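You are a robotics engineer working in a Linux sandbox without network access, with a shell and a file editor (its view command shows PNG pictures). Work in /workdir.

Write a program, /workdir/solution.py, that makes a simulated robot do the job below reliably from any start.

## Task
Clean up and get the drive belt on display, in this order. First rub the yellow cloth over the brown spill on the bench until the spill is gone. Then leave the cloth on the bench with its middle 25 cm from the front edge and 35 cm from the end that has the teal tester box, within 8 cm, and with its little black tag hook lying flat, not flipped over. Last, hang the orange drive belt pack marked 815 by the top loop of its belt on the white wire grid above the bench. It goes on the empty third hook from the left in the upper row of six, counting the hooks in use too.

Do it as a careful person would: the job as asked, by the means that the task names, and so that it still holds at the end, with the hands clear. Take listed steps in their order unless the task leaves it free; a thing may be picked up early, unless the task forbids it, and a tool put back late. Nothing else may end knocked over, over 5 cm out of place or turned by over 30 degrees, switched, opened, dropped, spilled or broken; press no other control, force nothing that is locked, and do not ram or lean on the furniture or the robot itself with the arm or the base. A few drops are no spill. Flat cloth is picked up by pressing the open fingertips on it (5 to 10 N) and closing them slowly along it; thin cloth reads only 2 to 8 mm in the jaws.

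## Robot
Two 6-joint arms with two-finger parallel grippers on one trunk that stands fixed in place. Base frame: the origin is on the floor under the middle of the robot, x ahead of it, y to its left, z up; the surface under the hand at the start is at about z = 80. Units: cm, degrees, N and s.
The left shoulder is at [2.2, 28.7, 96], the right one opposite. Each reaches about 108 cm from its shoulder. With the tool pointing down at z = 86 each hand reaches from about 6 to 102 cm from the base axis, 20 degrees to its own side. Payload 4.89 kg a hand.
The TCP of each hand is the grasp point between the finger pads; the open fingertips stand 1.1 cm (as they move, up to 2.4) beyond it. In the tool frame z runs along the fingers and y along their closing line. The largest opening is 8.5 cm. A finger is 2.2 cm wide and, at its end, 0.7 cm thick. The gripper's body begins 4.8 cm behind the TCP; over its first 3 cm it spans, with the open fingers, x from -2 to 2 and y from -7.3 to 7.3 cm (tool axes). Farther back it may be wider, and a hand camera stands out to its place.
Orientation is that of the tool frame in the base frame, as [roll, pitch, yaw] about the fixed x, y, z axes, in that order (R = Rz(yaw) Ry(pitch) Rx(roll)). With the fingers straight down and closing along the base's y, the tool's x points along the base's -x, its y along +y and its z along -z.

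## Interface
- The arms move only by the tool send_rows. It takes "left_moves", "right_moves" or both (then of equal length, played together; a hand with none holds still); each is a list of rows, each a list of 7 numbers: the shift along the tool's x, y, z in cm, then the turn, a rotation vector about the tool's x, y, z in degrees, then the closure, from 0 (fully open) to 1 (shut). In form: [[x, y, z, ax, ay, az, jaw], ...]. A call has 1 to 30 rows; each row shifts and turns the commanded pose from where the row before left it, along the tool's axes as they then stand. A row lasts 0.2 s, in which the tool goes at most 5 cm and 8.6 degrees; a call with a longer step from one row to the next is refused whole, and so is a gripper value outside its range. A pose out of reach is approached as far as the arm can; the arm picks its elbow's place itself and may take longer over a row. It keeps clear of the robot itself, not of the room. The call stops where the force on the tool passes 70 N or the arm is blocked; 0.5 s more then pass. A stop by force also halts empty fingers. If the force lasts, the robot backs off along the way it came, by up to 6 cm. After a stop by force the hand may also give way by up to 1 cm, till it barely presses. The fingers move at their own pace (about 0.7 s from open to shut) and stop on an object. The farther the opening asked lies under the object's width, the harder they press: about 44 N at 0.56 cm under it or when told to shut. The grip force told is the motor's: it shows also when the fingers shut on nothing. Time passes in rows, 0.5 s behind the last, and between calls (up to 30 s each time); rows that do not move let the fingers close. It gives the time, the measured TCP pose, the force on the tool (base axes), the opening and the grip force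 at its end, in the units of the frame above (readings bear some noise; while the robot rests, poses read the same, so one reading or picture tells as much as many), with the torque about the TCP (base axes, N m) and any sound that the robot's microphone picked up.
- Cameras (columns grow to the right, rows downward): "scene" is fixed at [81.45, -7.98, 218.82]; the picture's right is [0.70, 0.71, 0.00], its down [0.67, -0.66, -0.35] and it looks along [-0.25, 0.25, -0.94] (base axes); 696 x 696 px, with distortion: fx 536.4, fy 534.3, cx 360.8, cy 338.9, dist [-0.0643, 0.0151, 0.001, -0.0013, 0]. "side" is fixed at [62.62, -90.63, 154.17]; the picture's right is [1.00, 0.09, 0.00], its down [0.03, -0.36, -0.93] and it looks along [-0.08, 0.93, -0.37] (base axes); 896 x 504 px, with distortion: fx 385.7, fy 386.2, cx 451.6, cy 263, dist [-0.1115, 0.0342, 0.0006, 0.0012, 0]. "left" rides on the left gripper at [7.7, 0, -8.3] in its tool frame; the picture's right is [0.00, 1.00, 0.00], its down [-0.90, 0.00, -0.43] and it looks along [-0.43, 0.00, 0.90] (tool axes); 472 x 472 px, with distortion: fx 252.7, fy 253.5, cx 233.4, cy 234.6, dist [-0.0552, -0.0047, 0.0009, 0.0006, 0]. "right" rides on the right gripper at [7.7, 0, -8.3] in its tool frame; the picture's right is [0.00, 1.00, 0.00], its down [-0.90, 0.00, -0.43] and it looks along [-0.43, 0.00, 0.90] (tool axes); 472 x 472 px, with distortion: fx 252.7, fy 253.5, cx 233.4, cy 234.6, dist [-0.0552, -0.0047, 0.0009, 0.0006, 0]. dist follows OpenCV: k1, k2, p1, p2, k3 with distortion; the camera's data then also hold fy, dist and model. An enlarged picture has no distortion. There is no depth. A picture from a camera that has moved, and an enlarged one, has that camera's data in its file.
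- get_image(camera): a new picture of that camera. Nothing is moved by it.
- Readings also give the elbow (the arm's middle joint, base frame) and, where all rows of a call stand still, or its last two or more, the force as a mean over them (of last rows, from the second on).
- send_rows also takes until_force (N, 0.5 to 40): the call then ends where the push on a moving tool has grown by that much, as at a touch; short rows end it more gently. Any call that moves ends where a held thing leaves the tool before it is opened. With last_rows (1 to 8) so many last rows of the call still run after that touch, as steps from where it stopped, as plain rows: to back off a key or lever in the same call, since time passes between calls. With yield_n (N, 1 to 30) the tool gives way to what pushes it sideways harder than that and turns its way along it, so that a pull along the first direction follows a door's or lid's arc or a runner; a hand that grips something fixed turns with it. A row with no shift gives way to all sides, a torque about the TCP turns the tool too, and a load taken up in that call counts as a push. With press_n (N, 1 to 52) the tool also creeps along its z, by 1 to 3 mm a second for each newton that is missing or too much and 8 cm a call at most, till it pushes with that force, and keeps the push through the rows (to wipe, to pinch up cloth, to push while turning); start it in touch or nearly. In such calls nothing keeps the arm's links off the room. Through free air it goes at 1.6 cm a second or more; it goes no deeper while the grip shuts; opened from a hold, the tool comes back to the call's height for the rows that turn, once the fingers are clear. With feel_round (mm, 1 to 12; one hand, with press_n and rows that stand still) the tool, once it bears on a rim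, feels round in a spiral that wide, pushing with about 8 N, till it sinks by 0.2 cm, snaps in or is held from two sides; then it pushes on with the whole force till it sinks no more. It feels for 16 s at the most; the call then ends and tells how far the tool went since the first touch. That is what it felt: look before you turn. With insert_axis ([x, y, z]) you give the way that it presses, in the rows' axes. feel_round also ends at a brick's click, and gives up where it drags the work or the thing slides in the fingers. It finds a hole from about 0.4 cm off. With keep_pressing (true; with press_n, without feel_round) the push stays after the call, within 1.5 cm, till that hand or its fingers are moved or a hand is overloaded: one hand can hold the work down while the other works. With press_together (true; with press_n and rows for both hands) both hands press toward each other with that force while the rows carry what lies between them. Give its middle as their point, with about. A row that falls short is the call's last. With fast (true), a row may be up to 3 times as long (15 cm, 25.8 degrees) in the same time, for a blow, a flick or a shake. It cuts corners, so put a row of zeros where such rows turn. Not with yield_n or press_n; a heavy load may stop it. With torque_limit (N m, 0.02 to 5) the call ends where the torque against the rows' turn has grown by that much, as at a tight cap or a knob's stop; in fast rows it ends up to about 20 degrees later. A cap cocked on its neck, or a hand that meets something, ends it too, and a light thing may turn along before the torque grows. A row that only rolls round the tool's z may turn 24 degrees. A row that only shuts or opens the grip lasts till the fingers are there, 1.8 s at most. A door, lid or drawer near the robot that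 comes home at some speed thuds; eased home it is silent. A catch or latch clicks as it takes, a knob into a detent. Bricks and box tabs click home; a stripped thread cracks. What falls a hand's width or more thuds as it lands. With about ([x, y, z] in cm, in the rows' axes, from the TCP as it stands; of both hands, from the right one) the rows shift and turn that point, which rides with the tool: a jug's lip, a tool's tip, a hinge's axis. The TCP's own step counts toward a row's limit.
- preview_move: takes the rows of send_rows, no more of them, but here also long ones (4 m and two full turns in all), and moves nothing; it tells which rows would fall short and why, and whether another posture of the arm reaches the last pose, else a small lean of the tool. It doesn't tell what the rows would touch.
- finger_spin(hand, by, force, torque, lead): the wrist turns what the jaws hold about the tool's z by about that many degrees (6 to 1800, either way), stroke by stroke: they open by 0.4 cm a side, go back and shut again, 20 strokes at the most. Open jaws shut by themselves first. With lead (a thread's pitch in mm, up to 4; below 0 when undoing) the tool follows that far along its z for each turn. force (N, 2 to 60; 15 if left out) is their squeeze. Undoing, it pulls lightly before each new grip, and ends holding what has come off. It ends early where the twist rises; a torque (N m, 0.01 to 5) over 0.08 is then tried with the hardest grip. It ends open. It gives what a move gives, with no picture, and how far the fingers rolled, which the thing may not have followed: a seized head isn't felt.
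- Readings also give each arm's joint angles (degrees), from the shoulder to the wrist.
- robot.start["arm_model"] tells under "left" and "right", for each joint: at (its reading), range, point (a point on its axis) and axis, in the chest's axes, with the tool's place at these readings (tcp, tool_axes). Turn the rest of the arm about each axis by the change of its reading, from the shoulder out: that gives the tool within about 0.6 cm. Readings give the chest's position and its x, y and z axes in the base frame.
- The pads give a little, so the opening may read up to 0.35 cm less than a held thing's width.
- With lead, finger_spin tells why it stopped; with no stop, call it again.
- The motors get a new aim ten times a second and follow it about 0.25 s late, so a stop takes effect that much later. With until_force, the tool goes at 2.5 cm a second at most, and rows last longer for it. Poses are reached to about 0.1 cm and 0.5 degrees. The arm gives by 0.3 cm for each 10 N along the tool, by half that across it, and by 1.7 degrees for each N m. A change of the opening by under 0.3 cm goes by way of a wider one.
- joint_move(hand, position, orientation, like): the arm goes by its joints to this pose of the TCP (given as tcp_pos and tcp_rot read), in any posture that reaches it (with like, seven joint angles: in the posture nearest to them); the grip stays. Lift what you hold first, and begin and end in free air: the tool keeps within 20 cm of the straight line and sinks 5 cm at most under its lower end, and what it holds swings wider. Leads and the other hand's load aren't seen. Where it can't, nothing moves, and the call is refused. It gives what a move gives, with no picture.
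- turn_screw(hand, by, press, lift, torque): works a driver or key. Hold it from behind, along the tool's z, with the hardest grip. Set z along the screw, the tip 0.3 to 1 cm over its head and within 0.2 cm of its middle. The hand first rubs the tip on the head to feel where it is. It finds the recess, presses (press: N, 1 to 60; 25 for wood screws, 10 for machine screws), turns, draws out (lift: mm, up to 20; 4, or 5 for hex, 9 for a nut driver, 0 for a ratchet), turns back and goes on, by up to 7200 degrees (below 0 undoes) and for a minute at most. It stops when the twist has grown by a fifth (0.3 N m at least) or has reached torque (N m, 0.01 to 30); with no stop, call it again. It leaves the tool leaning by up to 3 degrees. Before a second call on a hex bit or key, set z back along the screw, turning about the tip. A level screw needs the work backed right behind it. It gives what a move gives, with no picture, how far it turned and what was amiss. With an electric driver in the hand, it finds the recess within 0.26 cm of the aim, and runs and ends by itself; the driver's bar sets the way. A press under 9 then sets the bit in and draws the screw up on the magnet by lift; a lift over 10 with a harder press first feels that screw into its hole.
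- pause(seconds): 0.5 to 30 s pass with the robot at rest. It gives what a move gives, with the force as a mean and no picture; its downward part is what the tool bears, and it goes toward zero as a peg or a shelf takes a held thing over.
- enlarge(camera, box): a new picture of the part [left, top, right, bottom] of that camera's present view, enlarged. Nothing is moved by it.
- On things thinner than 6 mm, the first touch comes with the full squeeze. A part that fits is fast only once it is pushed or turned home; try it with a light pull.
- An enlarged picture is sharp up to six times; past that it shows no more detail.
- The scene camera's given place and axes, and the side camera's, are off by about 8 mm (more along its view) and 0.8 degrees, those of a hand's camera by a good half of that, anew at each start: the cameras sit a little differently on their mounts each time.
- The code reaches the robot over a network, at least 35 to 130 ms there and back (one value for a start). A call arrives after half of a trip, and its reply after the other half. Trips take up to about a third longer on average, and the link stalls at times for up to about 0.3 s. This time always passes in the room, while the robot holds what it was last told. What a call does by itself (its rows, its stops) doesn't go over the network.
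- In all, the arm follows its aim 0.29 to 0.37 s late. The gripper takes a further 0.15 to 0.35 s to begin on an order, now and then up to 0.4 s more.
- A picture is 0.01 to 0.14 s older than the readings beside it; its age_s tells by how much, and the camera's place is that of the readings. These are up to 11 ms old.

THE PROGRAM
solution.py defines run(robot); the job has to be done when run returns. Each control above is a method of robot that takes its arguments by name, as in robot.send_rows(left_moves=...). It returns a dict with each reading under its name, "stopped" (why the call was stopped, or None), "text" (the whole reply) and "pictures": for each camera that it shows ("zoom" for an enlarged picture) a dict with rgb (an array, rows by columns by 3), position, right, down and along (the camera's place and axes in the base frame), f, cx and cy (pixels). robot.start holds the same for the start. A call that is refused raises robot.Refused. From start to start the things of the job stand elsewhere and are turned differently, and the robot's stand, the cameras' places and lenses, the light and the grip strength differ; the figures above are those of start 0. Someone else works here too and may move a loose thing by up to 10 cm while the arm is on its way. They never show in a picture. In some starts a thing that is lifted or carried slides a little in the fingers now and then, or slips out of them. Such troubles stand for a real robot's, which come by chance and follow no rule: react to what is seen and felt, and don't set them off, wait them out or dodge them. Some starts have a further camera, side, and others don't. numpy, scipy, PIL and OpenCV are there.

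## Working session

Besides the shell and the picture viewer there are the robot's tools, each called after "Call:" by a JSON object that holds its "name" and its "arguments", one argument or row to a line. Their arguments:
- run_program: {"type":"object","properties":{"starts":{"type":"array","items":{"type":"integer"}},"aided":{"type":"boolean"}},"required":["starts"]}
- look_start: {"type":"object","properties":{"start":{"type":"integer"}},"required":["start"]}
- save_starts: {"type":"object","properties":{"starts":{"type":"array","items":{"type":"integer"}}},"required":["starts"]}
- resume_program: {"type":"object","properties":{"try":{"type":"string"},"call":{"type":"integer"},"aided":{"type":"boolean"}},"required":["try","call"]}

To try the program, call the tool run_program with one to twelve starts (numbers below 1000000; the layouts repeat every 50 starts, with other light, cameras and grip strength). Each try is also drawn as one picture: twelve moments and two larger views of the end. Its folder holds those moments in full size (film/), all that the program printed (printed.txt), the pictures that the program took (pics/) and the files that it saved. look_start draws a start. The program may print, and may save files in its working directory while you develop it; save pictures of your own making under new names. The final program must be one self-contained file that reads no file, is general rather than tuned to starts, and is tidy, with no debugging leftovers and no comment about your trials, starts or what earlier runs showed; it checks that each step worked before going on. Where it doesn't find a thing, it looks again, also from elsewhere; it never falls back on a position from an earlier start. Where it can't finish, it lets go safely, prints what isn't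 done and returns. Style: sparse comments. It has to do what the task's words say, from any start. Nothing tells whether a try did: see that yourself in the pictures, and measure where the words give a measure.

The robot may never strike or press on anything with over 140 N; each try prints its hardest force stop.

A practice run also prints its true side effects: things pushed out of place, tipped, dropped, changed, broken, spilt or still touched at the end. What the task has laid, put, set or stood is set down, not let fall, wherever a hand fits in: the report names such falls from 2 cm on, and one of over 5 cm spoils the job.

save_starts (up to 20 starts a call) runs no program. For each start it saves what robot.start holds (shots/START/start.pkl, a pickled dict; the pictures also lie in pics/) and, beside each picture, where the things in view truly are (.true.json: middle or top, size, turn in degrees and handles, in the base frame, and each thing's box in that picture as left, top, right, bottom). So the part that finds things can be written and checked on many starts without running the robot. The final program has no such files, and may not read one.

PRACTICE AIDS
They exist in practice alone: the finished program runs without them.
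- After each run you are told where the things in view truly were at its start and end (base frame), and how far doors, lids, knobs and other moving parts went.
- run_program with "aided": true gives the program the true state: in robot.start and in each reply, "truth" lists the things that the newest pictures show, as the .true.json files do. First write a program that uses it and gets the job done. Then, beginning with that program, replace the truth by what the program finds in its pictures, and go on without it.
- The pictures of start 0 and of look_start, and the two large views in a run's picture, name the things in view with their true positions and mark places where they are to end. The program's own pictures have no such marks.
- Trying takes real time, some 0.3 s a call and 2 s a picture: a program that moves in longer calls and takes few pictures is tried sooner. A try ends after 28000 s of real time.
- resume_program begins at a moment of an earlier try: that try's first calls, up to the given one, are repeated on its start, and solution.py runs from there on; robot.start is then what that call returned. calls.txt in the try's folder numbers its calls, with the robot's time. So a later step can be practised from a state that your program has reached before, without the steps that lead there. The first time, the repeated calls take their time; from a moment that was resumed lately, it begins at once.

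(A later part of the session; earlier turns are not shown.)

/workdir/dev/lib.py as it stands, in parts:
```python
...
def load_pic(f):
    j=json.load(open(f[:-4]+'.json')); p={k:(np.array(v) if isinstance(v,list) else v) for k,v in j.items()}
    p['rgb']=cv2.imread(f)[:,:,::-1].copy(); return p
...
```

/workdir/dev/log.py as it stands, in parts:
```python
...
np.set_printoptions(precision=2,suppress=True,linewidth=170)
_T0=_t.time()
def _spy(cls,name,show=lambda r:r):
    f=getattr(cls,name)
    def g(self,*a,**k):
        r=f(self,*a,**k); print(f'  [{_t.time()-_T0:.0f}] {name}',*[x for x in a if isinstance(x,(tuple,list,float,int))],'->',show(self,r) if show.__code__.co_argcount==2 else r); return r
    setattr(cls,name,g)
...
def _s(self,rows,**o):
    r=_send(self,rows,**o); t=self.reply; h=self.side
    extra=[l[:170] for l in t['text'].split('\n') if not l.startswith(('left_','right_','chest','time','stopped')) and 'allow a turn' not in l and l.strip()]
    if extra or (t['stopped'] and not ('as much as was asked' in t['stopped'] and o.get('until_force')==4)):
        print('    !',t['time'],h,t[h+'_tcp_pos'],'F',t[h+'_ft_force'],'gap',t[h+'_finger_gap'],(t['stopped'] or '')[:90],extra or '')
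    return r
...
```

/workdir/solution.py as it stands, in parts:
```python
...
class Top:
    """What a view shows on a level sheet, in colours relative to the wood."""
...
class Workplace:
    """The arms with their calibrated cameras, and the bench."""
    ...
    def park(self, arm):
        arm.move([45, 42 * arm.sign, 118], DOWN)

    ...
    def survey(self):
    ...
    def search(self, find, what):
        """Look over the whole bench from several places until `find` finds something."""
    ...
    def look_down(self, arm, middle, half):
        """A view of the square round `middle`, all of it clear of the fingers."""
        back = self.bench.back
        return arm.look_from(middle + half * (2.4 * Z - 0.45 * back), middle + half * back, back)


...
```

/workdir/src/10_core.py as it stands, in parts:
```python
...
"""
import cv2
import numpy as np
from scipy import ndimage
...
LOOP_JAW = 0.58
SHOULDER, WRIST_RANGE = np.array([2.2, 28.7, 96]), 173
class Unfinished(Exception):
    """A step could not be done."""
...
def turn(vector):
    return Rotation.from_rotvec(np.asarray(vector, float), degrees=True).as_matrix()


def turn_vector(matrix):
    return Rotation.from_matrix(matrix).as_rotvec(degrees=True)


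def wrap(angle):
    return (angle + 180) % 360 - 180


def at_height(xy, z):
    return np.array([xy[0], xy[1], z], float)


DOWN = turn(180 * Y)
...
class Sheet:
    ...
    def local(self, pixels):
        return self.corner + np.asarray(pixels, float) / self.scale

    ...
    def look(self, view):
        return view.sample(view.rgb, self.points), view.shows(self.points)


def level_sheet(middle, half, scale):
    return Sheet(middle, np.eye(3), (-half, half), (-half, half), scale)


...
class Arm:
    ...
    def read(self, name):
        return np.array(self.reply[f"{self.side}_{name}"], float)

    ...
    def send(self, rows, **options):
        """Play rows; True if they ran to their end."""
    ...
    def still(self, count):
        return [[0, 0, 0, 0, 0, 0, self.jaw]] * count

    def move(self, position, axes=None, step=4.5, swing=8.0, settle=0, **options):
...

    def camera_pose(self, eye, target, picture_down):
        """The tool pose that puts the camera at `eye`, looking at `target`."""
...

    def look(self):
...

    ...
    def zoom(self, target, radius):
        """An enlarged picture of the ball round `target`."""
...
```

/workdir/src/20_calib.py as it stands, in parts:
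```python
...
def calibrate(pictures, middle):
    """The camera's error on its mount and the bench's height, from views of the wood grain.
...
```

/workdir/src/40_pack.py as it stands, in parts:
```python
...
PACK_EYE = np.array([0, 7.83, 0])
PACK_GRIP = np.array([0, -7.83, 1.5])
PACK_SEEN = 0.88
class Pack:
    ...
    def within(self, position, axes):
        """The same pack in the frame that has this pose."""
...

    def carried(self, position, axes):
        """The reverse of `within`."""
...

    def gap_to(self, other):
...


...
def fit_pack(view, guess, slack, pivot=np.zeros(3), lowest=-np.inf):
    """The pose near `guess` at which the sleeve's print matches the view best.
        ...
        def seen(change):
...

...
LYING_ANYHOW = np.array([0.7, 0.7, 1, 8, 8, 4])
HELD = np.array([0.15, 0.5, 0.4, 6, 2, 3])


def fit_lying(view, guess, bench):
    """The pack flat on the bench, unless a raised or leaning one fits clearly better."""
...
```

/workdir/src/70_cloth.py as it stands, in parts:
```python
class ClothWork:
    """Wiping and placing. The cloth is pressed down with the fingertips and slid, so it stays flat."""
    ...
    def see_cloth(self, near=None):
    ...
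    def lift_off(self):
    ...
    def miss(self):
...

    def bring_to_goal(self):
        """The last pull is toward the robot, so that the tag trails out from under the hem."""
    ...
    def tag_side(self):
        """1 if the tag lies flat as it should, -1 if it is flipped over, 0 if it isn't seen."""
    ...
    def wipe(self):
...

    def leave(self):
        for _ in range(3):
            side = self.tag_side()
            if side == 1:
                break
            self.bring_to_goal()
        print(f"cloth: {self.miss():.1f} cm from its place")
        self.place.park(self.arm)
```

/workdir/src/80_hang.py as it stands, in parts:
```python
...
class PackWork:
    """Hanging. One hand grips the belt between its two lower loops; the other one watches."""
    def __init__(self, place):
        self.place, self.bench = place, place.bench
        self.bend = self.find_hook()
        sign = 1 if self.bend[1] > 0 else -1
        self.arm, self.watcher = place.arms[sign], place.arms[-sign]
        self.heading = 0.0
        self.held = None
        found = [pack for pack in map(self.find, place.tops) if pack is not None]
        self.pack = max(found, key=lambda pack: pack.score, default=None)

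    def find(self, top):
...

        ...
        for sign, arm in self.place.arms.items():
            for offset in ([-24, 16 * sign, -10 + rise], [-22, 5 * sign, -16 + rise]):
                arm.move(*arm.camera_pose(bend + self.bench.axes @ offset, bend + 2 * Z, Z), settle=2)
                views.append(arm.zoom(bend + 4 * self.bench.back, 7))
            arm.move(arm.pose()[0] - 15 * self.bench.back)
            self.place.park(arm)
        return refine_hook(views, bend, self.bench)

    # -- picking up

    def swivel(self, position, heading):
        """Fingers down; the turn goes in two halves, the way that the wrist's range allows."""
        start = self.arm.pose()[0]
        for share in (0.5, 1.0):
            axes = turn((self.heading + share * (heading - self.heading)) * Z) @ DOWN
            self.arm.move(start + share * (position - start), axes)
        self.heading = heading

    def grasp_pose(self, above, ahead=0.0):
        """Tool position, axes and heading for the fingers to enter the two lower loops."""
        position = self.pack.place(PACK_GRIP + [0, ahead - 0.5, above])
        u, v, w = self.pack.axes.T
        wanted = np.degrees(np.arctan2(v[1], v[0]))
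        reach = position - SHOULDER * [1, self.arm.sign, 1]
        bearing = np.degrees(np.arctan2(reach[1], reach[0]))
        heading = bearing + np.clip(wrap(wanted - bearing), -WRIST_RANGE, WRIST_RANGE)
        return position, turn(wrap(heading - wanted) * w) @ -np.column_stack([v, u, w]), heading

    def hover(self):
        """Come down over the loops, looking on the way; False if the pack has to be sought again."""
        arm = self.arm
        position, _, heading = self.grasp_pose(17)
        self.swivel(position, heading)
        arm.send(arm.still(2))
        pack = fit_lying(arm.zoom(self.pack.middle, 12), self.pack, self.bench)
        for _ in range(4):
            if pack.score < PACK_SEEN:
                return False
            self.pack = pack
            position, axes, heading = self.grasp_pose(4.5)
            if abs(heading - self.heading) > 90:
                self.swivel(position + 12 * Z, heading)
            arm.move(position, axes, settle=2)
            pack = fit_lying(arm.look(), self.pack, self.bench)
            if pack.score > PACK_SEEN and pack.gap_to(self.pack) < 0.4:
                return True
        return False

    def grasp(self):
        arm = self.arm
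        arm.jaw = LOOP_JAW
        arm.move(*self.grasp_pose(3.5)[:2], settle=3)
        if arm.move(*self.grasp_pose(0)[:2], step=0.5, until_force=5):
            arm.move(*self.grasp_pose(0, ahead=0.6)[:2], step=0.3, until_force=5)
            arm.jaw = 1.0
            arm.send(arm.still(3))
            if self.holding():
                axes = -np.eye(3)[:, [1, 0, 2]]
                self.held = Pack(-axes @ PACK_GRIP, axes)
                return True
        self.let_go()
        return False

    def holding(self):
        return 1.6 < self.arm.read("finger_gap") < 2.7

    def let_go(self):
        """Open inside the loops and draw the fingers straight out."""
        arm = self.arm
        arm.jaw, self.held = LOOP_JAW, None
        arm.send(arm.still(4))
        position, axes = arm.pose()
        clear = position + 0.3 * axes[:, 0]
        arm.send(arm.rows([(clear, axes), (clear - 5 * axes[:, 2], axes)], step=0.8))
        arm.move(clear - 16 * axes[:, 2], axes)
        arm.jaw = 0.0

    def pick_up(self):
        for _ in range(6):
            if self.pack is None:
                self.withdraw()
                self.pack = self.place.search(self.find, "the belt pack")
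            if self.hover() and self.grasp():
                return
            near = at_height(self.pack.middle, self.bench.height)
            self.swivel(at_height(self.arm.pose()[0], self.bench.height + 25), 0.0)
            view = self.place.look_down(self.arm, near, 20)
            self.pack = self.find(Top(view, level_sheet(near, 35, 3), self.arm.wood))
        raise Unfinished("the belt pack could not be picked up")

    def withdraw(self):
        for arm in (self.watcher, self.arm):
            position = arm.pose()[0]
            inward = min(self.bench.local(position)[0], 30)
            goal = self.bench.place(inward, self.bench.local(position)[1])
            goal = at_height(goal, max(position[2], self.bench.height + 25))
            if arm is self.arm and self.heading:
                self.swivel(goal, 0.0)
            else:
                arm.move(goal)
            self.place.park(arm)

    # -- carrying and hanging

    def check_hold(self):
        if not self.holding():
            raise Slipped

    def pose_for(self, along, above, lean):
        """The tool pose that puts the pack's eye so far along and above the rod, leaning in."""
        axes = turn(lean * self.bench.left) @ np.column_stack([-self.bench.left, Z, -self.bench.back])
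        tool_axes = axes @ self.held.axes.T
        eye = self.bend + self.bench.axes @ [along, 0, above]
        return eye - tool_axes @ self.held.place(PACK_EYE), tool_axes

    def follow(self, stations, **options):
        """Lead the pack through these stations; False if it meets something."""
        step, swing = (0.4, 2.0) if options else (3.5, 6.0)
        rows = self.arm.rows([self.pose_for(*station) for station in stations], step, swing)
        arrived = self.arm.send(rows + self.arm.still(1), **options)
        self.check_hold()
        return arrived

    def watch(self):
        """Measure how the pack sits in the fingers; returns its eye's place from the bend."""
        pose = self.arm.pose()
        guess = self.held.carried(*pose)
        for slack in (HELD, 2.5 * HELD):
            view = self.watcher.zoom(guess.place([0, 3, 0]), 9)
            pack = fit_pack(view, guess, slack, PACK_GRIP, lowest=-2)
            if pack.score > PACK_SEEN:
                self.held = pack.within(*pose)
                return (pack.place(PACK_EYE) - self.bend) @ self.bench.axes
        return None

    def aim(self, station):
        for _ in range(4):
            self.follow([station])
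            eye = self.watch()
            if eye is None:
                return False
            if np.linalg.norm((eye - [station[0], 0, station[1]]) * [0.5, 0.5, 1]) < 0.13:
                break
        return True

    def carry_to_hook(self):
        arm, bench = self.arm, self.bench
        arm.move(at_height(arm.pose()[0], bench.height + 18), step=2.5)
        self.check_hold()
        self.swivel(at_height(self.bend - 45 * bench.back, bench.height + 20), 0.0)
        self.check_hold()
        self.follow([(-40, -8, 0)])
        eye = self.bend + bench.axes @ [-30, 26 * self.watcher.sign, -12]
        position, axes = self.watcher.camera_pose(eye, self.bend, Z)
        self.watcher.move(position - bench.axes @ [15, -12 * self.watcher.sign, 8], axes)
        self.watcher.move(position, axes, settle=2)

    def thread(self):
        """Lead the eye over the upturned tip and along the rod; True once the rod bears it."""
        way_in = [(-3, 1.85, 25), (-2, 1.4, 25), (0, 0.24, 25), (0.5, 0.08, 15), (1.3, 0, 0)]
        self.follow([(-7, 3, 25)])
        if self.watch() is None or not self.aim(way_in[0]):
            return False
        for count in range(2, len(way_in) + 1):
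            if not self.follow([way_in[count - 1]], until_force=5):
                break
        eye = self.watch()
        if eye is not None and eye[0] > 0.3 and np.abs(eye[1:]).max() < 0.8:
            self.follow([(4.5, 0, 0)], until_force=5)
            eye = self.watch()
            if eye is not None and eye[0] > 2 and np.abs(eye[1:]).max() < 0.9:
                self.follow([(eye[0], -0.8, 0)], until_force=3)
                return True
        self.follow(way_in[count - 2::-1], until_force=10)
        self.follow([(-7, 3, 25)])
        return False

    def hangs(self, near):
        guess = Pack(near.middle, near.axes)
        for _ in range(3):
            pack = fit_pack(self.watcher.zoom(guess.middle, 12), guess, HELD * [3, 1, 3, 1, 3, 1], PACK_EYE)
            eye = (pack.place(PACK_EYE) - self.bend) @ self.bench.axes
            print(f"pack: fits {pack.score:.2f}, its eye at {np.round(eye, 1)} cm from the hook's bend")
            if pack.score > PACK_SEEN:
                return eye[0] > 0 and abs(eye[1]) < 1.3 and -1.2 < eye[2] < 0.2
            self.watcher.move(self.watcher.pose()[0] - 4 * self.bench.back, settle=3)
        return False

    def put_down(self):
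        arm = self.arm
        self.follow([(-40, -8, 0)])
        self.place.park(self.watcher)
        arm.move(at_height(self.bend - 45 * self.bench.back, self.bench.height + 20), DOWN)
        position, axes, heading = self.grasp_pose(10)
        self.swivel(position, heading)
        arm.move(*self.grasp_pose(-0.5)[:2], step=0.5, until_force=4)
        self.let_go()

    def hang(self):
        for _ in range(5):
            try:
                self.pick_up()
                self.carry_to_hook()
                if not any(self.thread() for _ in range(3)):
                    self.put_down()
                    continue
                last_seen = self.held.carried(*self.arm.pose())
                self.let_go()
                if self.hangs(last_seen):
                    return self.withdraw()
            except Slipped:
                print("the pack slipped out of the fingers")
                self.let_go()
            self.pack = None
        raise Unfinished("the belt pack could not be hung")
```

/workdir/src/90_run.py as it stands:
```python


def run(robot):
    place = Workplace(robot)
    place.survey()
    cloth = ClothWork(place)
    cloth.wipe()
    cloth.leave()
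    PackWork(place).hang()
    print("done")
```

```bash
cd /workdir; sed -n 1,36p runs/014_start2/printed.txt | cut -c1-230; sed -n 150,172p runs/014_start2/calls.txt; ls runs/014_start2/pics | tail -80 | grep png | tr '\n' ' '; ls runs/014_start2/film
```

```text
  [22] calibrate_camera -> 79.98115769183501
  [46] calibrate_camera -> 79.95317150244247
  [77] survey -> (array([24.99,  0.01, 79.97]), array([ 1.,  0., -0.]), np.float64(80.0), array([ 94.98, -65.02]), -1)
  [81] see_cloth -> (array([ 69.56, -11.73,  80.37]), 735)
  [96] press_at -> True
  [156] see_cloth -> (array([50.85, -6.14, 80.37]), 722)
  [171] press_at -> True
  [190] see_cloth -> (array([ 55.57, -25.1 ,  80.37]), 667)
  [205] press_at -> True
  [218] see_cloth -> (array([ 50.91, -28.05,  80.37]), 728)
spill: 0.0 of 33 cm2 left, 0% of its place hidden
tag: fits 0.73 face up, 0.62 flipped
cloth: 2.1 cm from its place
  [289] find_hook -> [ 92.91  22.53 142.76]
  [314] hover -> (True, array([59.87, 28.02, 81.07]), array([-0. ,  0. , -0.9]), np.float64(0.991))
  [324] grasp -> (True, array(2.06), array(20.7))
the pack slipped out of the fingers
  [361] hover -> (True, array([60.13, 20.4 , 81.07]), array([-0.  ,  0.  , -2.22]), np.float64(0.994))
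  [370] grasp -> (True, array(2.09), array(20.7))
    ! 253.1 left [53.77, 17.58, 99.06] F [1.1, 0.4, -0.4] gap 0.0  ['heard: thud']
    ! 253.9 left [53.78, 17.59, 99.01] F [-0.7, 1.2, -0.1] gap 0.0 stopped in row 1 (left hand): the held thing left the tool; the commanded pose is now the  
the pack slipped out of the fingers
  [408] hover -> (True, array([59.62, 22.51, 81.07]), array([ -0.  ,   0.  , -37.35]), np.float64(0.992))
  [415] grasp -> (True, array(2.07), array(20.9))
  [445] watch -> (array([-7.04, -0.13,  2.95]), 'held', array([ 0.1 ,  0.21, -0.06]), array([ 0.38, -0.24, -0.17]), array([-1. ,  1.3, -1.3]))
  [451] watch -> (array([-2.98, -0.09,  1.82]), 'held', array([ 0.06,  0.19, -0.02]), array([ 0.43, -0.24, -0.19]), array([ 0.3, -0.2, -1.4]))
  [474] watch -> (array([1.69, 0.1 , 0.06]), 'held', array([-0.04,  0.2 ,  0.03]), array([-0.83, -0.01, -0.07]), array([-0.6, -0.4, -2.5]))
  [482] watch -> (array([ 4.54, -0.01,  0.05]), 'held', array([-0.04,  0.23,  0.05]), array([-0.78, -0.11, -0.03]), array([ 0.5, -0.8, -1.8]))
    ! 324.3 left [95.82, 22.31, 126.64] F [1.0, 0.0, -0.1] gap 2.07 stopped in row 4 (left hand): the force on the tool changed by as much as was asked; the c 
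  [485] thread -> True
    ! 330.0 left [83.25, 23.1, 128.82] F [-1.4, 0.3, 1.7] gap 3.61 stopped in row 3 (left hand): the force on the tool passed its limit at 110 N (the reading ['stops so far: 1, the hardest at 110 N']
pack: fits 0.99, its eye at [-0.  -0.3  0. ] cm from the hook's bend
    ! 332.1 right [54.98, 2.78, 137.35] F [-0.1, 0.2, -0.5] gap 8.5  ['stops so far: 1, the hardest at 110 N']
    ! 335.4 right [44.99, -42.13, 117.85] F [1.1, -0.4, -0.5] gap 8.5  ['stops so far: 1, the hardest at 110 N']
    ! 337.5 left [55.13, 23.28, 128.5] F [0.0, 0.2, 0.7] gap 8.53  ['stops so far: 1, the hardest at 110 N']
    ! 340.8 left [44.9, 41.92, 118.39] F [-0.2, -0.6, -0.8] gap 8.53  ['stops so far: 1, the hardest at 110 N']
150 277.4 s send_rows
151 278.5 s send_rows
152 278.7 s enlarge
153 281.4 s send_rows
154 281.6 s get_image
155 283.8 s send_rows
156 286.1 s send_rows
157 287.3 s send_rows
158 289.0 s send_rows
159 291.2 s send_rows
160 292.8 s send_rows
161 294.4 s send_rows
162 298.6 s send_rows
163 301.7 s send_rows
164 303.9 s send_rows
165 306.7 s send_rows
166 306.8 s enlarge
167 308.9 s send_rows
168 309.0 s enlarge
169 311.0 s send_rows
170 313.2 s send_rows
171 315.7 s send_rows
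172 319.3 s send_rows
096_zoom.png 099_left.png 102_left.png 105_right.png 108_right.png 112_zoom.png 114_zoom.png 119_zoom.png 121_zoom.png 128_zoom.png 130_left.png 149_left.png 155_zoom.png 157_left.png 177_left.png 183_zoom.png 185_left.png 199_zoom.png 201_zoom.png 206_zoom.png 208_zoom.png 214_zoom.png 223_left.png 225_left.png 227_left.png 230_right.png 232_right.png 234_right.png 240_left.png 242_left.png 244_left.png 247_right.png 249_right.png 251_right.png 257_left.png 259_left.png 261_left.png 264_right.png 266_right.png 268_right.png 00_0s.png
01_21s.png
02_47s.png
03_68s.png
04_98s.png
05_119s.png
06_151s.png
07_182s.png
08_234s.png
09_276s.png
10_342s.png
11_402s.png
```

```bash
cd /workdir; cp -r src out/src_v1; python3 - <<'E'
s=open('src/80_hang.py').read()
head=s[:s.index('    # -- picking up')]
new='''    # -- picking up

    def swivel(self, position, heading, pivot=np.zeros(3)):
        """Bring the tool's point `pivot` there, fingers down, turning as the wrist's range allows."""
        start, axes = self.arm.pose()
        start, count, poses = start + axes @ pivot, 1 + int(abs(heading - self.heading) / 40), []
        for share in np.arange(1, count + 1) / count:
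            axes = turn((self.heading + share * (heading - self.heading)) * Z) @ DOWN
            poses.append((start + share * (position - start) - axes @ pivot, axes))
        self.arm.send(self.arm.rows(poses))
        across = self.arm.pose()[1][:, 1]
        halfway = (self.heading + heading) / 2
        self.heading = halfway + wrap(np.degrees(np.arctan2(-across[0], across[1])) - halfway)

    def grasp_pose(self, above, ahead=0.0):
        """Tool position, axes and heading for the fingers to enter the two lower loops."""
        position = self.pack.place(PACK_GRIP + [0, ahead - 0.5, above])
        u, v, w = self.pack.axes.T
        wanted = np.degrees(np.arctan2(v[1], v[0]))
        reach = position - SHOULDER * [1, self.arm.sign, 1]
        bearing = np.degrees(np.arctan2(reach[1], reach[0]))
        heading = bearing + np.clip(wrap(wanted - bearing), -WRIST_RANGE, WRIST_RANGE)
        return position, turn(wrap(heading - wanted) * w) @ -np.column_stack([v, u, w]), heading

    def hover(self):
        """Come down over the loops, looking on the way; False if the pack has to be sought again."""
        arm = self.arm
        position, _, heading = self.grasp_pose(17)
        self.swivel(position, heading)
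        arm.send(arm.still(2))
        pack = fit_lying(arm.zoom(self.pack.middle, 12), self.pack, self.bench)
        for _ in range(4):
            if pack.score < PACK_SEEN:
                return False
            self.pack = pack
            position, axes, heading = self.grasp_pose(4.5)
            if abs(heading - self.heading) > 90:
                self.swivel(position + 12 * Z, heading)
            arm.move(position, axes, settle=2)
            pack = fit_lying(arm.look(), self.pack, self.bench)
            if pack.score > PACK_SEEN and pack.gap_to(self.pack) < 0.4:
                return True
        return False

    def grasp(self):
        arm = self.arm
        arm.jaw = LOOP_JAW
        arm.move(*self.grasp_pose(3.5)[:2], settle=3)
        if arm.move(*self.grasp_pose(0)[:2], step=0.5, until_force=5):
            arm.move(*self.grasp_pose(0, ahead=0.6)[:2], step=0.3, until_force=5)
            arm.jaw = 1.0
            arm.send(arm.still(3))
            if 1.6 < arm.read("finger_gap") < 2.7:
                axes = -np.eye(3)[:, [1, 0, 2]]
                self.held = Pack(-axes @ PACK_GRIP, axes)
                return True
        self.let_go()
        return False

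    def draw_out(self, pose, length):
        """Back the fingers off from `pose`, clear of the sleeve's edge; False if they catch."""
        position, axes = pose
        clear = position + 0.35 * axes[:, 0]
        rows = self.arm.rows([(clear, axes), (clear - length * axes[:, 2], axes)], step=0.5)
        return self.arm.send(rows + self.arm.still(1), until_force=4)

    def let_go(self):
        arm = self.arm
        arm.jaw, self.held = LOOP_JAW, None
        arm.send(arm.still(4))
        self.draw_out(arm.pose(), 7)
        arm.jaw = 0.0

    def seek(self, near):
        """Look for the pack round `near`, then all over the bench."""
        self.withdraw()
        inward, leftward, _ = self.bench.local(near)
        near = self.bench.place(np.clip(inward, 15, self.bench.depth - 35), leftward)
        view = self.place.look_down(self.arm, near, 20)
        self.pack = (self.find(Top(view, level_sheet(near, 40, 3), self.arm.wood))
                     or self.place.search(self.find, "the belt pack"))
        self.place.park(self.arm)

    def pick_up(self):
        for _ in range(6):
            if self.hover() and self.grasp():
                return
            self.seek(self.pack.middle)
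        raise Unfinished("the belt pack could not be picked up")

    def withdraw(self):
        for arm in (self.watcher, self.arm):
            inward, leftward, upward = self.bench.local(arm.pose()[0])
            if upward < 20:
                arm.move(arm.pose()[0] + (20 - upward) * Z)
            clear = self.bench.place(min(inward, 30), leftward, max(upward, 25))
            if arm is self.arm and abs(self.heading) > 30:
                self.swivel(clear, 0.0)
            else:
                arm.move(clear)
            self.place.park(arm)

    # -- carrying and hanging

    def check_hold(self):
        if self.arm.read("finger_gap") < 0.4:
            raise Slipped

    def pose_for(self, along, above, lean):
        """The tool pose that puts the pack's eye so far along and above the rod, leaning in."""
        axes = turn(lean * self.bench.left) @ self.upright
        tool_axes = axes @ self.held.axes.T
        eye = self.bend + self.bench.axes @ [along, 0, above]
        return eye - tool_axes @ self.held.place(PACK_EYE), tool_axes

    def eye_of(self, pack):
        """The eye's place from the bend: along the rod, to its left and above it."""
        return (pack.place(PACK_EYE) - self.bend) @ self.bench.axes

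    def follow(self, stations, **options):
        """Lead the pack through these stations; False if it meets something."""
        step, swing = (0.4, 2.0) if options else (3.5, 6.0)
        rows = self.arm.rows([self.pose_for(*station) for station in stations], step, swing)
        arrived = self.arm.send(rows + self.arm.still(1), **options)
        self.check_hold()
        return arrived

    def watch(self):
        """Measure how the pack sits in the fingers; returns its eye's place, None if not seen."""
        pose = self.arm.pose()
        guess = self.held.carried(*pose)
        for slack in (HELD, 2.5 * HELD):
            view = self.watcher.zoom(guess.place([0, 3, 0]), 9)
            pack = fit_pack(view, guess, slack, PACK_GRIP, lowest=-2)
            if pack.score > PACK_SEEN:
                self.held = pack.within(*pose)
                return self.eye_of(pack)
        return None

    def aim(self, station):
        for _ in range(4):
            self.follow([station])
            eye = self.watch()
            if eye is None:
                return False
            if np.linalg.norm((eye - [station[0], 0, station[1]]) * [0.5, 0.5, 1]) < 0.13:
                break
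        return True

    def carry_to_hook(self):
        arm, watcher, bench = self.arm, self.watcher, self.bench
        arm.move(arm.pose()[0] + 11 * Z, step=2.5)
        self.check_hold()
        in_front = at_height(self.bend - 42 * bench.back, bench.height + 12)
        self.swivel(in_front, 0.0, self.held.middle)
        self.check_hold()
        eye = self.bend + bench.axes @ [-30, 26 * watcher.sign, -12]
        position, axes = watcher.camera_pose(eye, self.bend, Z)
        approach = position - bench.axes @ [15, -12 * watcher.sign, 8]
        watcher.send(watcher.rows([(approach, axes), (position, axes)]))
        self.follow([(-35, -8, 40), (-7, 3, 25)])

    def thread(self):
        """Lead the eye over the upturned tip and along the rod; True once the rod bears it."""
        way_in = [(-3, 1.85, 25), (-2, 1.4, 25), (0, 0.24, 25), (0.5, 0.08, 15), (1.3, 0, 0)]
        if self.watch() is None or not self.aim(way_in[0]):
            self.follow([(-7, 3, 25)])
            return False
        self.follow(way_in[1:], until_force=5)
        eye = self.watch()
        if eye is not None and eye[0] > 0.3 and np.abs(eye[1:]).max() < 0.8:
            self.follow([(4.5, 0, 0)], until_force=5)
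            eye = self.watch()
            if eye is not None and eye[0] > 1 and np.abs(eye[1:]).max() < 0.9:
                self.follow([(eye[0], -0.8, 0)], until_force=3)
                return True
        reached = self.eye_of(self.held.carried(*self.arm.pose()))[0]
        way_out = [station for station in way_in[::-1] if station[0] < reached]
        self.follow(way_out + [(-7, 3, 25)], until_force=10)
        return False

    def see_hanging(self):
        """The pack as the watcher sees it on or near the rod, or None."""
        view = self.watcher.zoom(self.bend + 4 * self.bench.back - 8 * Z, 13)
        for along in (4.5, 1.5, 7.5):
            eye = self.bend + self.bench.axes @ [along, 0, -0.4]
            pack = fit_pack(view, Pack(eye - self.upright @ PACK_EYE, self.upright), HANGING, PACK_EYE)
            if pack.score > PACK_SEEN:
                return pack
        return None

    def release(self):
        """Draw the fingers out of the loops, watching that the pack does not come along."""
        arm = self.arm
        position, axes = arm.pose()
        self.held = None
        for jaw, lower, aside in ((0.61, 0, 0), (0.66, 0.25, 0), (0.56, 0, 0), (0.61, 0.4, 0.2),
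                                  (0.61, -0.2, -0.2)):
            arm.jaw = jaw
            arm.send(arm.still(4))
            start = position + axes @ [lower, aside, 0]
            if self.draw_out((start, axes), 3):
                pack = self.see_hanging()
                if pack is None or pack.within(*arm.pose()).place(PACK_GRIP)[2] > 2:
                    if self.draw_out((start - 3 * axes[:, 2], axes), 5):
                        arm.jaw = 0.0
                        return
            print("the fingers are still in the loops")
            arm.move(start, axes, step=0.5, until_force=4)
        raise Unfinished("the fingers do not come out of the belt's loops")

    def hangs(self):
        for _ in range(3):
            pack = self.see_hanging()
            if pack is not None:
                along, aside, above = self.eye_of(pack)
                print(f"pack: its eye is {along:.1f} cm along the hook, {aside:.1f} aside, {above:.1f} above")
                if along > -1 and abs(aside) < 1.3 and -1.2 < above < 0.6:
                    return True
            self.watcher.move(self.watcher.pose()[0] - 3 * self.bench.back, settle=4)
        return False

    def put_down(self):
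        arm, bench = self.arm, self.bench
        arm.move(at_height(self.bend - 45 * bench.back, arm.pose()[0][2]), step=0.5, until_force=10)
        self.place.park(self.watcher)
        position, _, heading = self.grasp_pose(12)
        self.swivel(at_height(arm.pose()[0], position[2] + 10), self.heading)
        self.swivel(position, heading)
        arm.move(*self.grasp_pose(-0.5)[:2], step=0.5, until_force=4)
        self.let_go()

    def hang(self):
        if self.pack is None:
            self.seek(self.bend)
        for _ in range(6):
            try:
                self.pick_up()
                self.carry_to_hook()
                if any(self.thread() for _ in range(3)):
                    self.release()
                else:
                    self.put_down()
            except Slipped:
                print("the pack slipped out of the fingers")
                self.let_go()
            here = self.arm.pose()[0]
            if np.linalg.norm(here - self.bend) < 25 and self.hangs():
                return self.withdraw()
            self.seek(here)
        raise Unfinished("the belt pack could not be hung")

    def make_safe(self):
        if self.held is not None:
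            self.put_down()
        if self.arm.jaw == 0:
            self.withdraw()
'''
head=head.replace("""        self.heading = 0.0
""","""        self.upright = np.column_stack([-self.bench.left, Z, -self.bench.back])
        self.heading = 0.0
""")
open('src/80_hang.py','w').write(head+new)
s=open('src/40_pack.py').read()
s=s.replace("HELD = np.array([0.15, 0.5, 0.4, 6, 2, 3])\n","HELD = np.array([0.15, 0.5, 0.4, 6, 2, 3])\nHANGING = np.array([0.45, 0.5, 1.2, 7, 6, 3])\n")
open('src/40_pack.py','w').write(s)
s=open('src/70_cloth.py').read()
s=s[:s.index('    def leave(self):')]+'''    def leave(self):
        side = self.tag_side()
        for _ in range(2):
            if side != 1:
                self.bring_to_goal()
                side = self.tag_side()
        if side != 1:
            print("not done: the tag is flipped over" if side else "not checked: the tag is hidden")
        print(f"cloth: {self.miss():.1f} cm from its place")
        self.place.park(self.arm)

    def check_place(self):
        self.see_cloth()
        if self.miss() > 6.5:
            self.bring_to_goal()
            self.leave()
        self.place.park(self.arm)

    def make_safe(self):
        if self.arm.jaw:
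            self.lift_off()
        self.place.park(self.arm)
'''
open('src/70_cloth.py','w').write(s)
open('src/90_run.py','w').write('''

def run(robot):
    to_do = ["wipe off the spill", "leave the cloth at its place", "hang the belt pack"]
    place, work = Workplace(robot), None
    try:
        place.survey()
        work = cloth = ClothWork(place)
        cloth.wipe()
        to_do.pop(0)
        cloth.leave()
        to_do.pop(0)
        work = PackWork(place)
        work.hang()
        work, to_do = cloth, ["check that the cloth is still at its place"]
        cloth.check_place()
        print("finished")
    except (Unfinished, robot.Refused) as trouble:
        print(f"stopped: {trouble}. Not done: {', '.join(to_do)}")
        if work is not None:
            with contextlib.suppress(Slipped, robot.Refused):
                work.make_safe()
''')
s=open('src/10_core.py').read()
s=s.replace('import cv2\n','import contextlib\n\nimport cv2\n',1)
open('src/10_core.py','w').write(s)
s=open('dev/log.py').read()
s=s.replace("'time','stopped'))","'time','stopped','stops so far'))")
s=s.replace("print(f'  [{_t.time()-_T0:.0f}] {name}'","print(f'  [{_now[0]:.0f}] {name}'").replace("_T0=_t.time()","_now=[0]").replace("t=self.reply; h=self.side","t=self.reply; h=self.side; _now[0]=t['time']")
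s+="_spy(PackWork,'see_hanging',lambda s,r:r and (s.eye_of(r),turn_vector(s.upright.T@r.axes),round(r.score,3),r.within(*s.arm.pose()).place(PACK_GRIP)))\n_spy(PackWork,'seek',lambda s,r:(s.pack.middle,turn_vector(s.pack.axes),round(s.pack.score,3)))\n"
open('dev/log.py','w').write(s)
E
cat src/*.py dev/log.py > solution.py; python3 -c "import solution"; python3 -m pyflakes solution.py 2>&1 | head
```

```text
python3.13: No module named pyflakes
```

```bash
cd /workdir; python3 - <<'E'
s=open('src/80_hang.py').read()
old=s[s.index('    def put_down(self):'):s.index('    def hang(self):')]
new='''    def put_down(self):
        """Lay the pack back where it was taken from, unless the hook holds it."""
        arm = self.arm
        if not arm.move(arm.pose()[0] - 8 * self.bench.back, step=0.5, until_force=10):
            self.check_hold()
            return self.release()
        arm.move(at_height(self.bend - 45 * self.bench.back, arm.pose()[0][2]))
        self.place.park(self.watcher)
        position, _, heading = self.grasp_pose(10)
        self.swivel(at_height(arm.pose()[0], position[2] + 10), self.heading)
        self.swivel(position, heading)
        arm.move(*self.grasp_pose(-0.5)[:2], step=0.5, until_force=4)
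        self.let_go()

'''
open('src/80_hang.py','w').write(s.replace(old,new))
E
cat src/*.py dev/log.py > solution.py; python3 -c "import solution"
```

```text
(no output)
```

Call:
{"name": "run_program", "arguments": {
  "starts": [60,61,62]
}}

```text
start 60: the program ran to its end; ended at 286 s after 149 calls; force stops 0; side effects: none; picture: runs/017_start60/film.png
truly, at the start (base frame, cm): microfibre cloth middle [69.0, -11.0, 80.5]; bench top top [65.0, 15.0, 80.0], turned -180.0 degrees; 815 drive belt pack middle [57.5, 29.1, 81.1], turned 69.0 degrees; third upper bench hook top [98.0, 22.5, 143.0], turned -90.0 degrees
truly, at the end (base frame, cm): microfibre cloth middle [50.5, -27.0, 80.6]; bench top top [65.0, 15.0, 80.0], turned -180.0 degrees; 815 drive belt pack middle [97.2, 22.5, 134.5], turned -90.0 degrees; third upper bench hook top [98.0, 22.5, 143.0], turned -90.0 degrees; front brake pad pack middle [54.1, 45.7, 80.5], turned -87.0 degrees; indicator bulb middle [65.0, -47.6, 83.2], turned -180.0 degrees; indicator bulb middle [65.0, -51.1, 83.2], turned -180.0 degrees; cloth hook middle [60.8, -42.5, 80.2], turned -49.0 degrees; blackened bulb middle [65.0, -54.6, 83.2], turned -180.0 degrees; bearing pack middle [53.3, 60.9, 80.6], turned -93.0 degrees; bulb rack middle [65.0, -53.0, 81.2], turned 180.0 degrees
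truly, parts that move: plugs drawer slides from 0 (shut) to 330 (open) mm: 0 at the start, 0 to 0 on the way, 0 at the end; sundries drawer slides from 0 (shut) to 330 (open) mm: 0 at the start, 0 to 0 on the way, 0 at the end; tester power switch turns from -12 (shut) to 12 (open) degrees: -12 at the start, -12 to -12 on the way, -12 at the end; test button slides from 0 (shut) to 4 (open) mm: -0 at the start, -0 to -0 on the way, -0 at the end; degreaser spray bottle trigger turns from 0 (shut) to 20 (open) degrees: -0 at the start, -0 to -0 on the way, -0 at the end; brakes drawer slides from 0 (shut) to 330 (open) mm: 0 at the start, 0 to 0 on the way, 0 at the end
  [14] calibrate_camera -> 80.03303644496549
  [31] calibrate_camera -> 79.9345645436528
  [54] survey -> (array([24.92,  0.18, 79.98]), array([ 1.  ,  0.01, -0.  ]), np.float64(80.3), array([ 94.96, -65.35]), -1)
  [57] see_cloth -> (array([ 69.66, -11.68,  80.38]), 741)
  [66] press_at -> True
  [90] see_cloth -> (array([51.01, -6.15, 80.38]), 724)
  [99] press_at -> True
    ! 103.8 right [56.2, -34.32, 83.86] F [0.3, 0.7, -1.2] gap 5.1 stopped in row 4 (right hand): the held thing left the tool; the commanded pose is now the 
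  [110] see_cloth -> (array([ 55.97, -25.01,  80.38]), 670)
  [119] press_at -> True
  [127] see_cloth -> (array([ 51.19, -27.91,  80.38]), 728)
spill: 0.0 of 32 cm2 left, 0% of its place hidden
tag: fits 0.70 face up, 0.63 flipped
cloth: 2.3 cm from its place
  [180] find_hook -> [ 92.92  22.52 142.78]
  [198] hover -> (False, array([57.53, 29.03, 81.54]), array([-0.08,  0.  , 69.2 ]), np.float64(0.991))
  [215] seek -> (array([48.29, 30.57, 81.08]), array([ 0.  ,  0.  , 68.38]), np.float64(0.973))
  [226] hover -> (True, array([48.69, 30.52, 81.58]), array([-0.01, -0.11, 68.24]), np.float64(0.985))
  [234] grasp -> (True, array(2.07), array(28.4))
  [249] watch -> (array([-6.09, -0.05,  2.32]), 'held', array([-0.03,  0.23,  0.59]), array([-1.81, -0.34, -0.08]), array([ 0.4, -0.6, -0.9]))
  [251] watch -> (array([-3.05, -0.  ,  1.96]), 'held', array([-0.07,  0.23,  0.59]), array([-1.83, -0.29, -0.09]), array([-0.1, -0.6, -1.7]))
  [260] watch -> (array([1.48, 0.32, 0.07]), 'held', array([-0.07,  0.26,  0.7 ]), array([-1.89, -0.12,  0.03]), array([ 0.7, -0.5, -1.1]))
  [263] watch -> (array([ 4.41,  0.1 , -0.09]), 'held', array([-0.07,  0.28,  0.72]), array([-1.92, -0.12,  0.03]), array([ 0.6, -0.7, -0.5]))
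    ! 264.6 left [95.11, 22.29, 126.59] F [0.2, 0.0, -0.2] gap 2.07 stopped in row 3 (left hand): the force on the tool changed by as much as was asked; the c 
  [265] thread -> True
  [269] see_hanging -> (array([ 4.35, -0.13, -0.5 ]), array([-0.01,  0.04, -1.75]), np.float64(0.996), array([-0.41,  0.61,  3.61]))
  [272] see_hanging -> (array([ 4.36, -0.13, -0.49]), array([-0.01,  0.05, -1.74]), np.float64(0.995), array([-0.25,  0.56,  8.68]))
pack: its eye is 4.4 cm along the hook, -0.1 aside, -0.5 above
  [285] see_cloth -> (array([ 51.17, -27.89,  80.38]), 727)
finished

start 61: the program ran to its end; ended at 288 s after 149 calls; force stops 0; side effects: none; picture: runs/017_start61/film.png
truly, at the start (base frame, cm): microfibre cloth middle [69.0, -16.0, 80.5]; bench top top [65.0, 10.0, 80.0], turned -180.0 degrees; 815 drive belt pack middle [56.7, 19.1, 81.1], turned -55.0 degrees; third upper bench hook top [98.0, 17.5, 143.0], turned -90.0 degrees; front brake pad pack middle [54.9, 40.7, 80.5], turned -87.0 degrees
truly, at the end (base frame, cm): microfibre cloth middle [50.6, -32.0, 80.5]; bench top top [65.0, 10.0, 80.0], turned -180.0 degrees; 815 drive belt pack middle [96.8, 17.5, 134.5], turned -91.0 degrees; third upper bench hook top [98.0, 17.5, 143.0], turned -90.0 degrees; front brake pad pack middle [54.9, 40.7, 80.5], turned -87.0 degrees; bearing pack middle [54.1, 55.9, 80.6], turned -93.0 degrees; indicator bulb middle [65.0, -52.6, 83.2], turned -180.0 degrees; cloth hook middle [60.7, -47.7, 80.2], turned -50.0 degrees; indicator bulb middle [65.0, -56.1, 83.2], turned -180.0 degrees; blackened bulb middle [65.0, -59.6, 83.2], turned -180.0 degrees
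truly, parts that move: plugs drawer slides from 0 (shut) to 330 (open) mm: 0 at the start, 0 to 0 on the way, 0 at the end; brakes drawer slides from 0 (shut) to 330 (open) mm: 0 at the start, 0 to 0 on the way, 0 at the end; sundries drawer slides from 0 (shut) to 330 (open) mm: 0 at the start, 0 to 0 on the way, 0 at the end; tester power switch turns from -12 (shut) to 12 (open) degrees: -12 at the start, -12 to -12 on the way, -12 at the end; test button slides from 0 (shut) to 4 (open) mm: -0 at the start, -0 to -0 on the way, -0 at the end; degreaser spray bottle trigger turns from 0 (shut) to 20 (open) degrees: -0 at the start, -0 to -0 on the way, -0 at the end
  [15] calibrate_camera -> 79.96555226091552
  [33] calibrate_camera -> 79.98344199321672
  [56] survey -> (array([25.09,  0.1 , 79.97]), array([ 1.,  0., -0.]), np.float64(79.9), array([ 89.82, -70.17]), -1)
  [59] see_cloth -> (array([ 69.72, -16.75,  80.37]), 747)
  [69] press_at -> True
  [93] see_cloth -> (array([ 51.33, -11.04,  80.37]), 729)
  [103] press_at -> True
  [113] see_cloth -> (array([ 56.43, -29.73,  80.37]), 676)
  [123] press_at -> True
  [131] see_cloth -> (array([ 51.22, -32.86,  80.37]), 744)
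spill: 0.0 of 31 cm2 left, 0% of its place hidden
tag: fits 0.73 face up, 0.65 flipped
cloth: 2.3 cm from its place
  [186] find_hook -> [ 92.99  17.5  142.84]
  [201] hover -> (False, array([56.77, 19.18, 81.07]), array([  0.  ,  -0.  , -54.65]), np.float64(0.992))
  [217] seek -> (array([61.25, 24.26, 81.07]), array([ -0.  ,   0.  , -55.12]), np.float64(0.973))
  [223] hover -> (True, array([61.32, 24.36, 81.07]), array([  0. ,  -0. , -55.1]), np.float64(0.992))
  [232] grasp -> (True, array(2.06), array(33.4))
  [244] watch -> (array([-6.75,  0.26,  3.01]), 'held', array([-0.08,  0.13, -0.01]), array([-1.99, -0.08, -0.23]), array([-0.5,  0.3, -2.2]))
  [246] watch -> (array([-3.06, -0.04,  1.91]), 'held', array([-0.08,  0.15,  0.02]), array([-2.02,  0.07, -0.2 ]), array([-0.9,  0.2, -2.2]))
  [255] watch -> (array([ 1.6 ,  0.06, -0.06]), 'held', array([-0.12,  0.2 ,  0.12]), array([-2.18,  0.24, -0.1 ]), array([ 0.2,  0.1, -1.6]))
  [258] watch -> (array([ 3.89, -0.1 , -0.12]), 'held', array([-0.07,  0.22,  0.16]), array([ 0.1 ,  0.16, -0.02]), array([-0.3,  0. , -1.4]))
    ! 260.4 left [95.42, 17.26, 126.65] F [0.5, 0.1, 0.0] gap 2.06 stopped in row 4 (left hand): the force on the tool changed by as much as was asked; the c 
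  [260] thread -> True
the fingers are still in the loops
  [270] see_hanging -> (array([ 3.8 , -0.02, -0.47]), array([ 0.07, -1.04, -1.31]), np.float64(0.995), array([-0.72,  0.66,  2.79]))
  [274] see_hanging -> (array([ 3.79, -0.02, -0.48]), array([ 0.07, -1.04, -1.31]), np.float64(0.995), array([-0.63,  0.59,  8.03]))
pack: its eye is 3.8 cm along the hook, -0.0 aside, -0.5 above
  [286] see_cloth -> (array([ 51.16, -32.89,  80.37]), 743)
finished

start 62: the program ran to its end; ended at 277 s after 136 calls; force stops 0; side effects: none; picture: runs/017_start62/film.png
truly, at the start (base frame, cm): microfibre cloth middle [69.0, -11.0, 80.5]; bench top top [65.0, 15.0, 80.0], turned -180.0 degrees; 815 drive belt pack middle [56.8, 22.3, 81.1], turned 122.0 degrees; third upper bench hook top [98.0, 22.5, 143.0], turned -90.0 degrees
truly, at the end (base frame, cm): microfibre cloth middle [50.5, -26.9, 80.6]; bench top top [65.0, 15.0, 80.0], turned -180.0 degrees; 815 drive belt pack middle [97.2, 22.4, 134.5], turned -92.0 degrees; third upper bench hook top [98.0, 22.5, 143.0], turned -90.0 degrees; front brake pad pack middle [57.0, 45.7, 80.5], turned -87.0 degrees; indicator bulb middle [65.0, -47.6, 83.2], turned -180.0 degrees; indicator bulb middle [65.0, -51.1, 83.2], turned -180.0 degrees; cloth hook middle [60.8, -42.6, 80.2], turned -51.0 degrees; blackened bulb middle [65.0, -54.6, 83.2], turned -180.0 degrees; bearing pack middle [56.2, 60.9, 80.6], turned -93.0 degrees; bulb rack middle [65.0, -53.0, 81.2], turned 180.0 degrees
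truly, parts that move: plugs drawer slides from 0 (shut) to 330 (open) mm: 0 at the start, 0 to 0 on the way, 0 at the end; sundries drawer slides from 0 (shut) to 330 (open) mm: 0 at the start, 0 to 0 on the way, 0 at the end; tester power switch turns from -12 (shut) to 12 (open) degrees: -12 at the start, -12 to -12 on the way, -12 at the end; test button slides from 0 (shut) to 4 (open) mm: -0 at the start, -0 to -0 on the way, -0 at the end; degreaser spray bottle trigger turns from 0 (shut) to 20 (open) degrees: -0 at the start, -0 to -0 on the way, -0 at the end; brakes drawer slides from 0 (shut) to 330 (open) mm: 0 at the start, 0 to 0 on the way, 0 at the end
  [16] calibrate_camera -> 79.98061457768398
  [34] calibrate_camera -> 79.9365669607436
  [58] survey -> (array([25.04,  0.13, 79.96]), array([ 1.  ,  0.01, -0.  ]), np.float64(80.0), array([ 94.77, -65.24]), -1)
  [61] see_cloth -> (array([ 69.89, -11.72,  80.36]), 743)
  [71] press_at -> True
  [95] see_cloth -> (array([51.27, -6.11, 80.36]), 726)
  [105] press_at -> True
  [115] see_cloth -> (array([ 56.1 , -25.23,  80.36]), 672)
  [125] press_at -> True
  [134] see_cloth -> (array([ 51.31, -27.85,  80.36]), 734)
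spill: 0.0 of 31 cm2 left, 0% of its place hidden
tag: fits 0.74 face up, 0.61 flipped
cloth: 2.4 cm from its place
  [190] find_hook -> [ 92.89  22.52 142.8 ]
  [208] hover -> (True, array([56.66, 22.24, 81.06]), array([  0.  ,   0.01, 122.5 ]), np.float64(0.981))
  [217] grasp -> (True, array(2.09), array(40.9))
  [232] watch -> (array([-6.89,  0.36,  3.05]), 'held', array([-0.17,  0.31,  0.14]), array([ 0.06, -0.17,  0.35]), array([ 0.1, -0.4, -1.1]))
  [235] watch -> (array([-3.  , -0.01,  1.83]), 'held', array([-0.15,  0.34,  0.17]), array([ 0.03, -0.16,  0.29]), array([-0.4, -0.6, -0.5]))
  [243] watch -> (array([ 1.52,  0.05, -0.02]), 'held', array([-0.09,  0.38,  0.31]), array([-0.06,  0.06,  0.43]), array([ 0. ,  0. , -1.6]))
  [247] watch -> (array([4.62, 0.04, 0.05]), 'held', array([-0.14,  0.39,  0.31]), array([-0.05,  0.17,  0.38]), array([ 0. , -0.1, -1.3]))
    ! 248.7 left [95.68, 22.16, 126.63] F [0.6, 1.1, -1.1] gap 2.09 stopped in row 4 (left hand): the force on the tool changed by as much as was asked; the c 
  [249] thread -> True
the fingers are still in the loops
  [258] see_hanging -> (array([ 4.52,  0.03, -0.41]), array([ 0.17, -1.68, -1.13]), np.float64(0.995), array([-0.67,  0.77,  3.22]))
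  [262] see_hanging -> (array([ 4.51,  0.03, -0.41]), array([ 0.16, -1.69, -1.12]), np.float64(0.995), array([-0.7 ,  0.72,  8.25]))
pack: its eye is 4.5 cm along the hook, 0.0 aside, -0.4 above
  [275] see_cloth -> (array([ 51.3 , -27.85,  80.36]), 733)
finished
```

```bash
cd /workdir; cat > dev/runlib.py <<'E'
exec(open('/workdir/dev/lib.py').read())
import os
def pics(run,cam=None):
    fs=sorted(glob.glob(f'/workdir/runs/{run}/pics/*.png'))
    return [f for f in fs if not os.path.basename(f).startswith('000') and (cam is None or f.endswith(f'_{cam}.png'))]
def cal(run):
    f=f'/workdir/runs/{run}/cal.pkl'
    if os.path.exists(f): return pickle.load(open(f,'rb'))
    out={}
    for cam,s in (('left',1),('right',-1)):
        out[cam]=calibrate([load_pic(f) for f in pics(run,cam)[:4]],np.array([60,28*s,80.]))
    pickle.dump(out,open(f,'wb')); return out
E
cat > dev/t_d0.py <<'E'
exec(open('/workdir/dev/runlib.py').read())
for run in ('017_start60','017_start61','017_start62'):
    C=cal(run); print(run,{k:(v[0],round(v[1],2),v[2]) for k,v in C.items()})
    print([os.path.basename(f)[:-4] for f in pics(run)][-26:])
E
python3 dev/t_d0.py; cat runs/017_start60/pics/$(ls runs/017_start60/pics | grep zoom.json | tail -1)
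```

```text
017_start60 {'left': (array([ 0.14,  0.58, -0.59,  0.08,  0.14, -0.18]), np.float64(80.03), 323), 'right': (array([ 0.15,  0.12, -0.34,  0.43,  0.08,  0.22]), np.float64(79.93), 577)}
['080_right', '090_right', '092_right', '095_right', '096_zoom', '099_left', '102_left', '105_right', '108_right', '112_zoom', '114_zoom', '119_zoom', '121_zoom', '127_zoom', '129_left', '137_left', '142_zoom', '144_left', '146_left', '157_zoom', '159_zoom', '163_zoom', '165_zoom', '169_zoom', '172_zoom', '178_right']
017_start61 {'left': (array([-0.19,  0.27, -0.62, -0.18, -0.39, -0.1 ]), np.float64(79.97), 439), 'right': (array([-0.06, -0.01,  0.64, -0.02,  0.06, -0.65]), np.float64(79.98), 535)}
['076_right', '080_right', '090_right', '092_right', '095_right', '096_zoom', '099_left', '102_left', '105_right', '108_right', '112_zoom', '114_zoom', '119_zoom', '121_zoom', '127_zoom', '129_left', '137_left', '142_zoom', '144_left', '154_zoom', '157_zoom', '160_zoom', '162_zoom', '170_zoom', '172_zoom', '179_right']
017_start62 {'left': (array([ 0.52, -0.24, -0.24,  0.25,  0.33, -0.7 ]), np.float64(79.98), 403), 'right': (array([-0.23, -0.08, -0.36,  0.17, -0.11, -0.05]), np.float64(79.94), 565)}
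['048_right', '062_right', '066_right', '076_right', '080_right', '090_right', '092_right', '095_right', '096_zoom', '099_left', '102_left', '105_right', '108_right', '112_zoom', '114_zoom', '119_zoom', '121_zoom', '127_zoom', '129_left', '140_zoom', '142_zoom', '145_zoom', '148_zoom', '155_zoom', '158_zoom', '164_right']
{"position": [62.91, -3.52, 130.64], "right": [-0.6607, 0.7507, 0.0033], "down": [-0.2151, -0.1935, 0.9573], "along": [0.7192, 0.6317, 0.2893], "f": 769.6, "cx": 295.7, "cy": 387.9, "age_s": 0.048}
```

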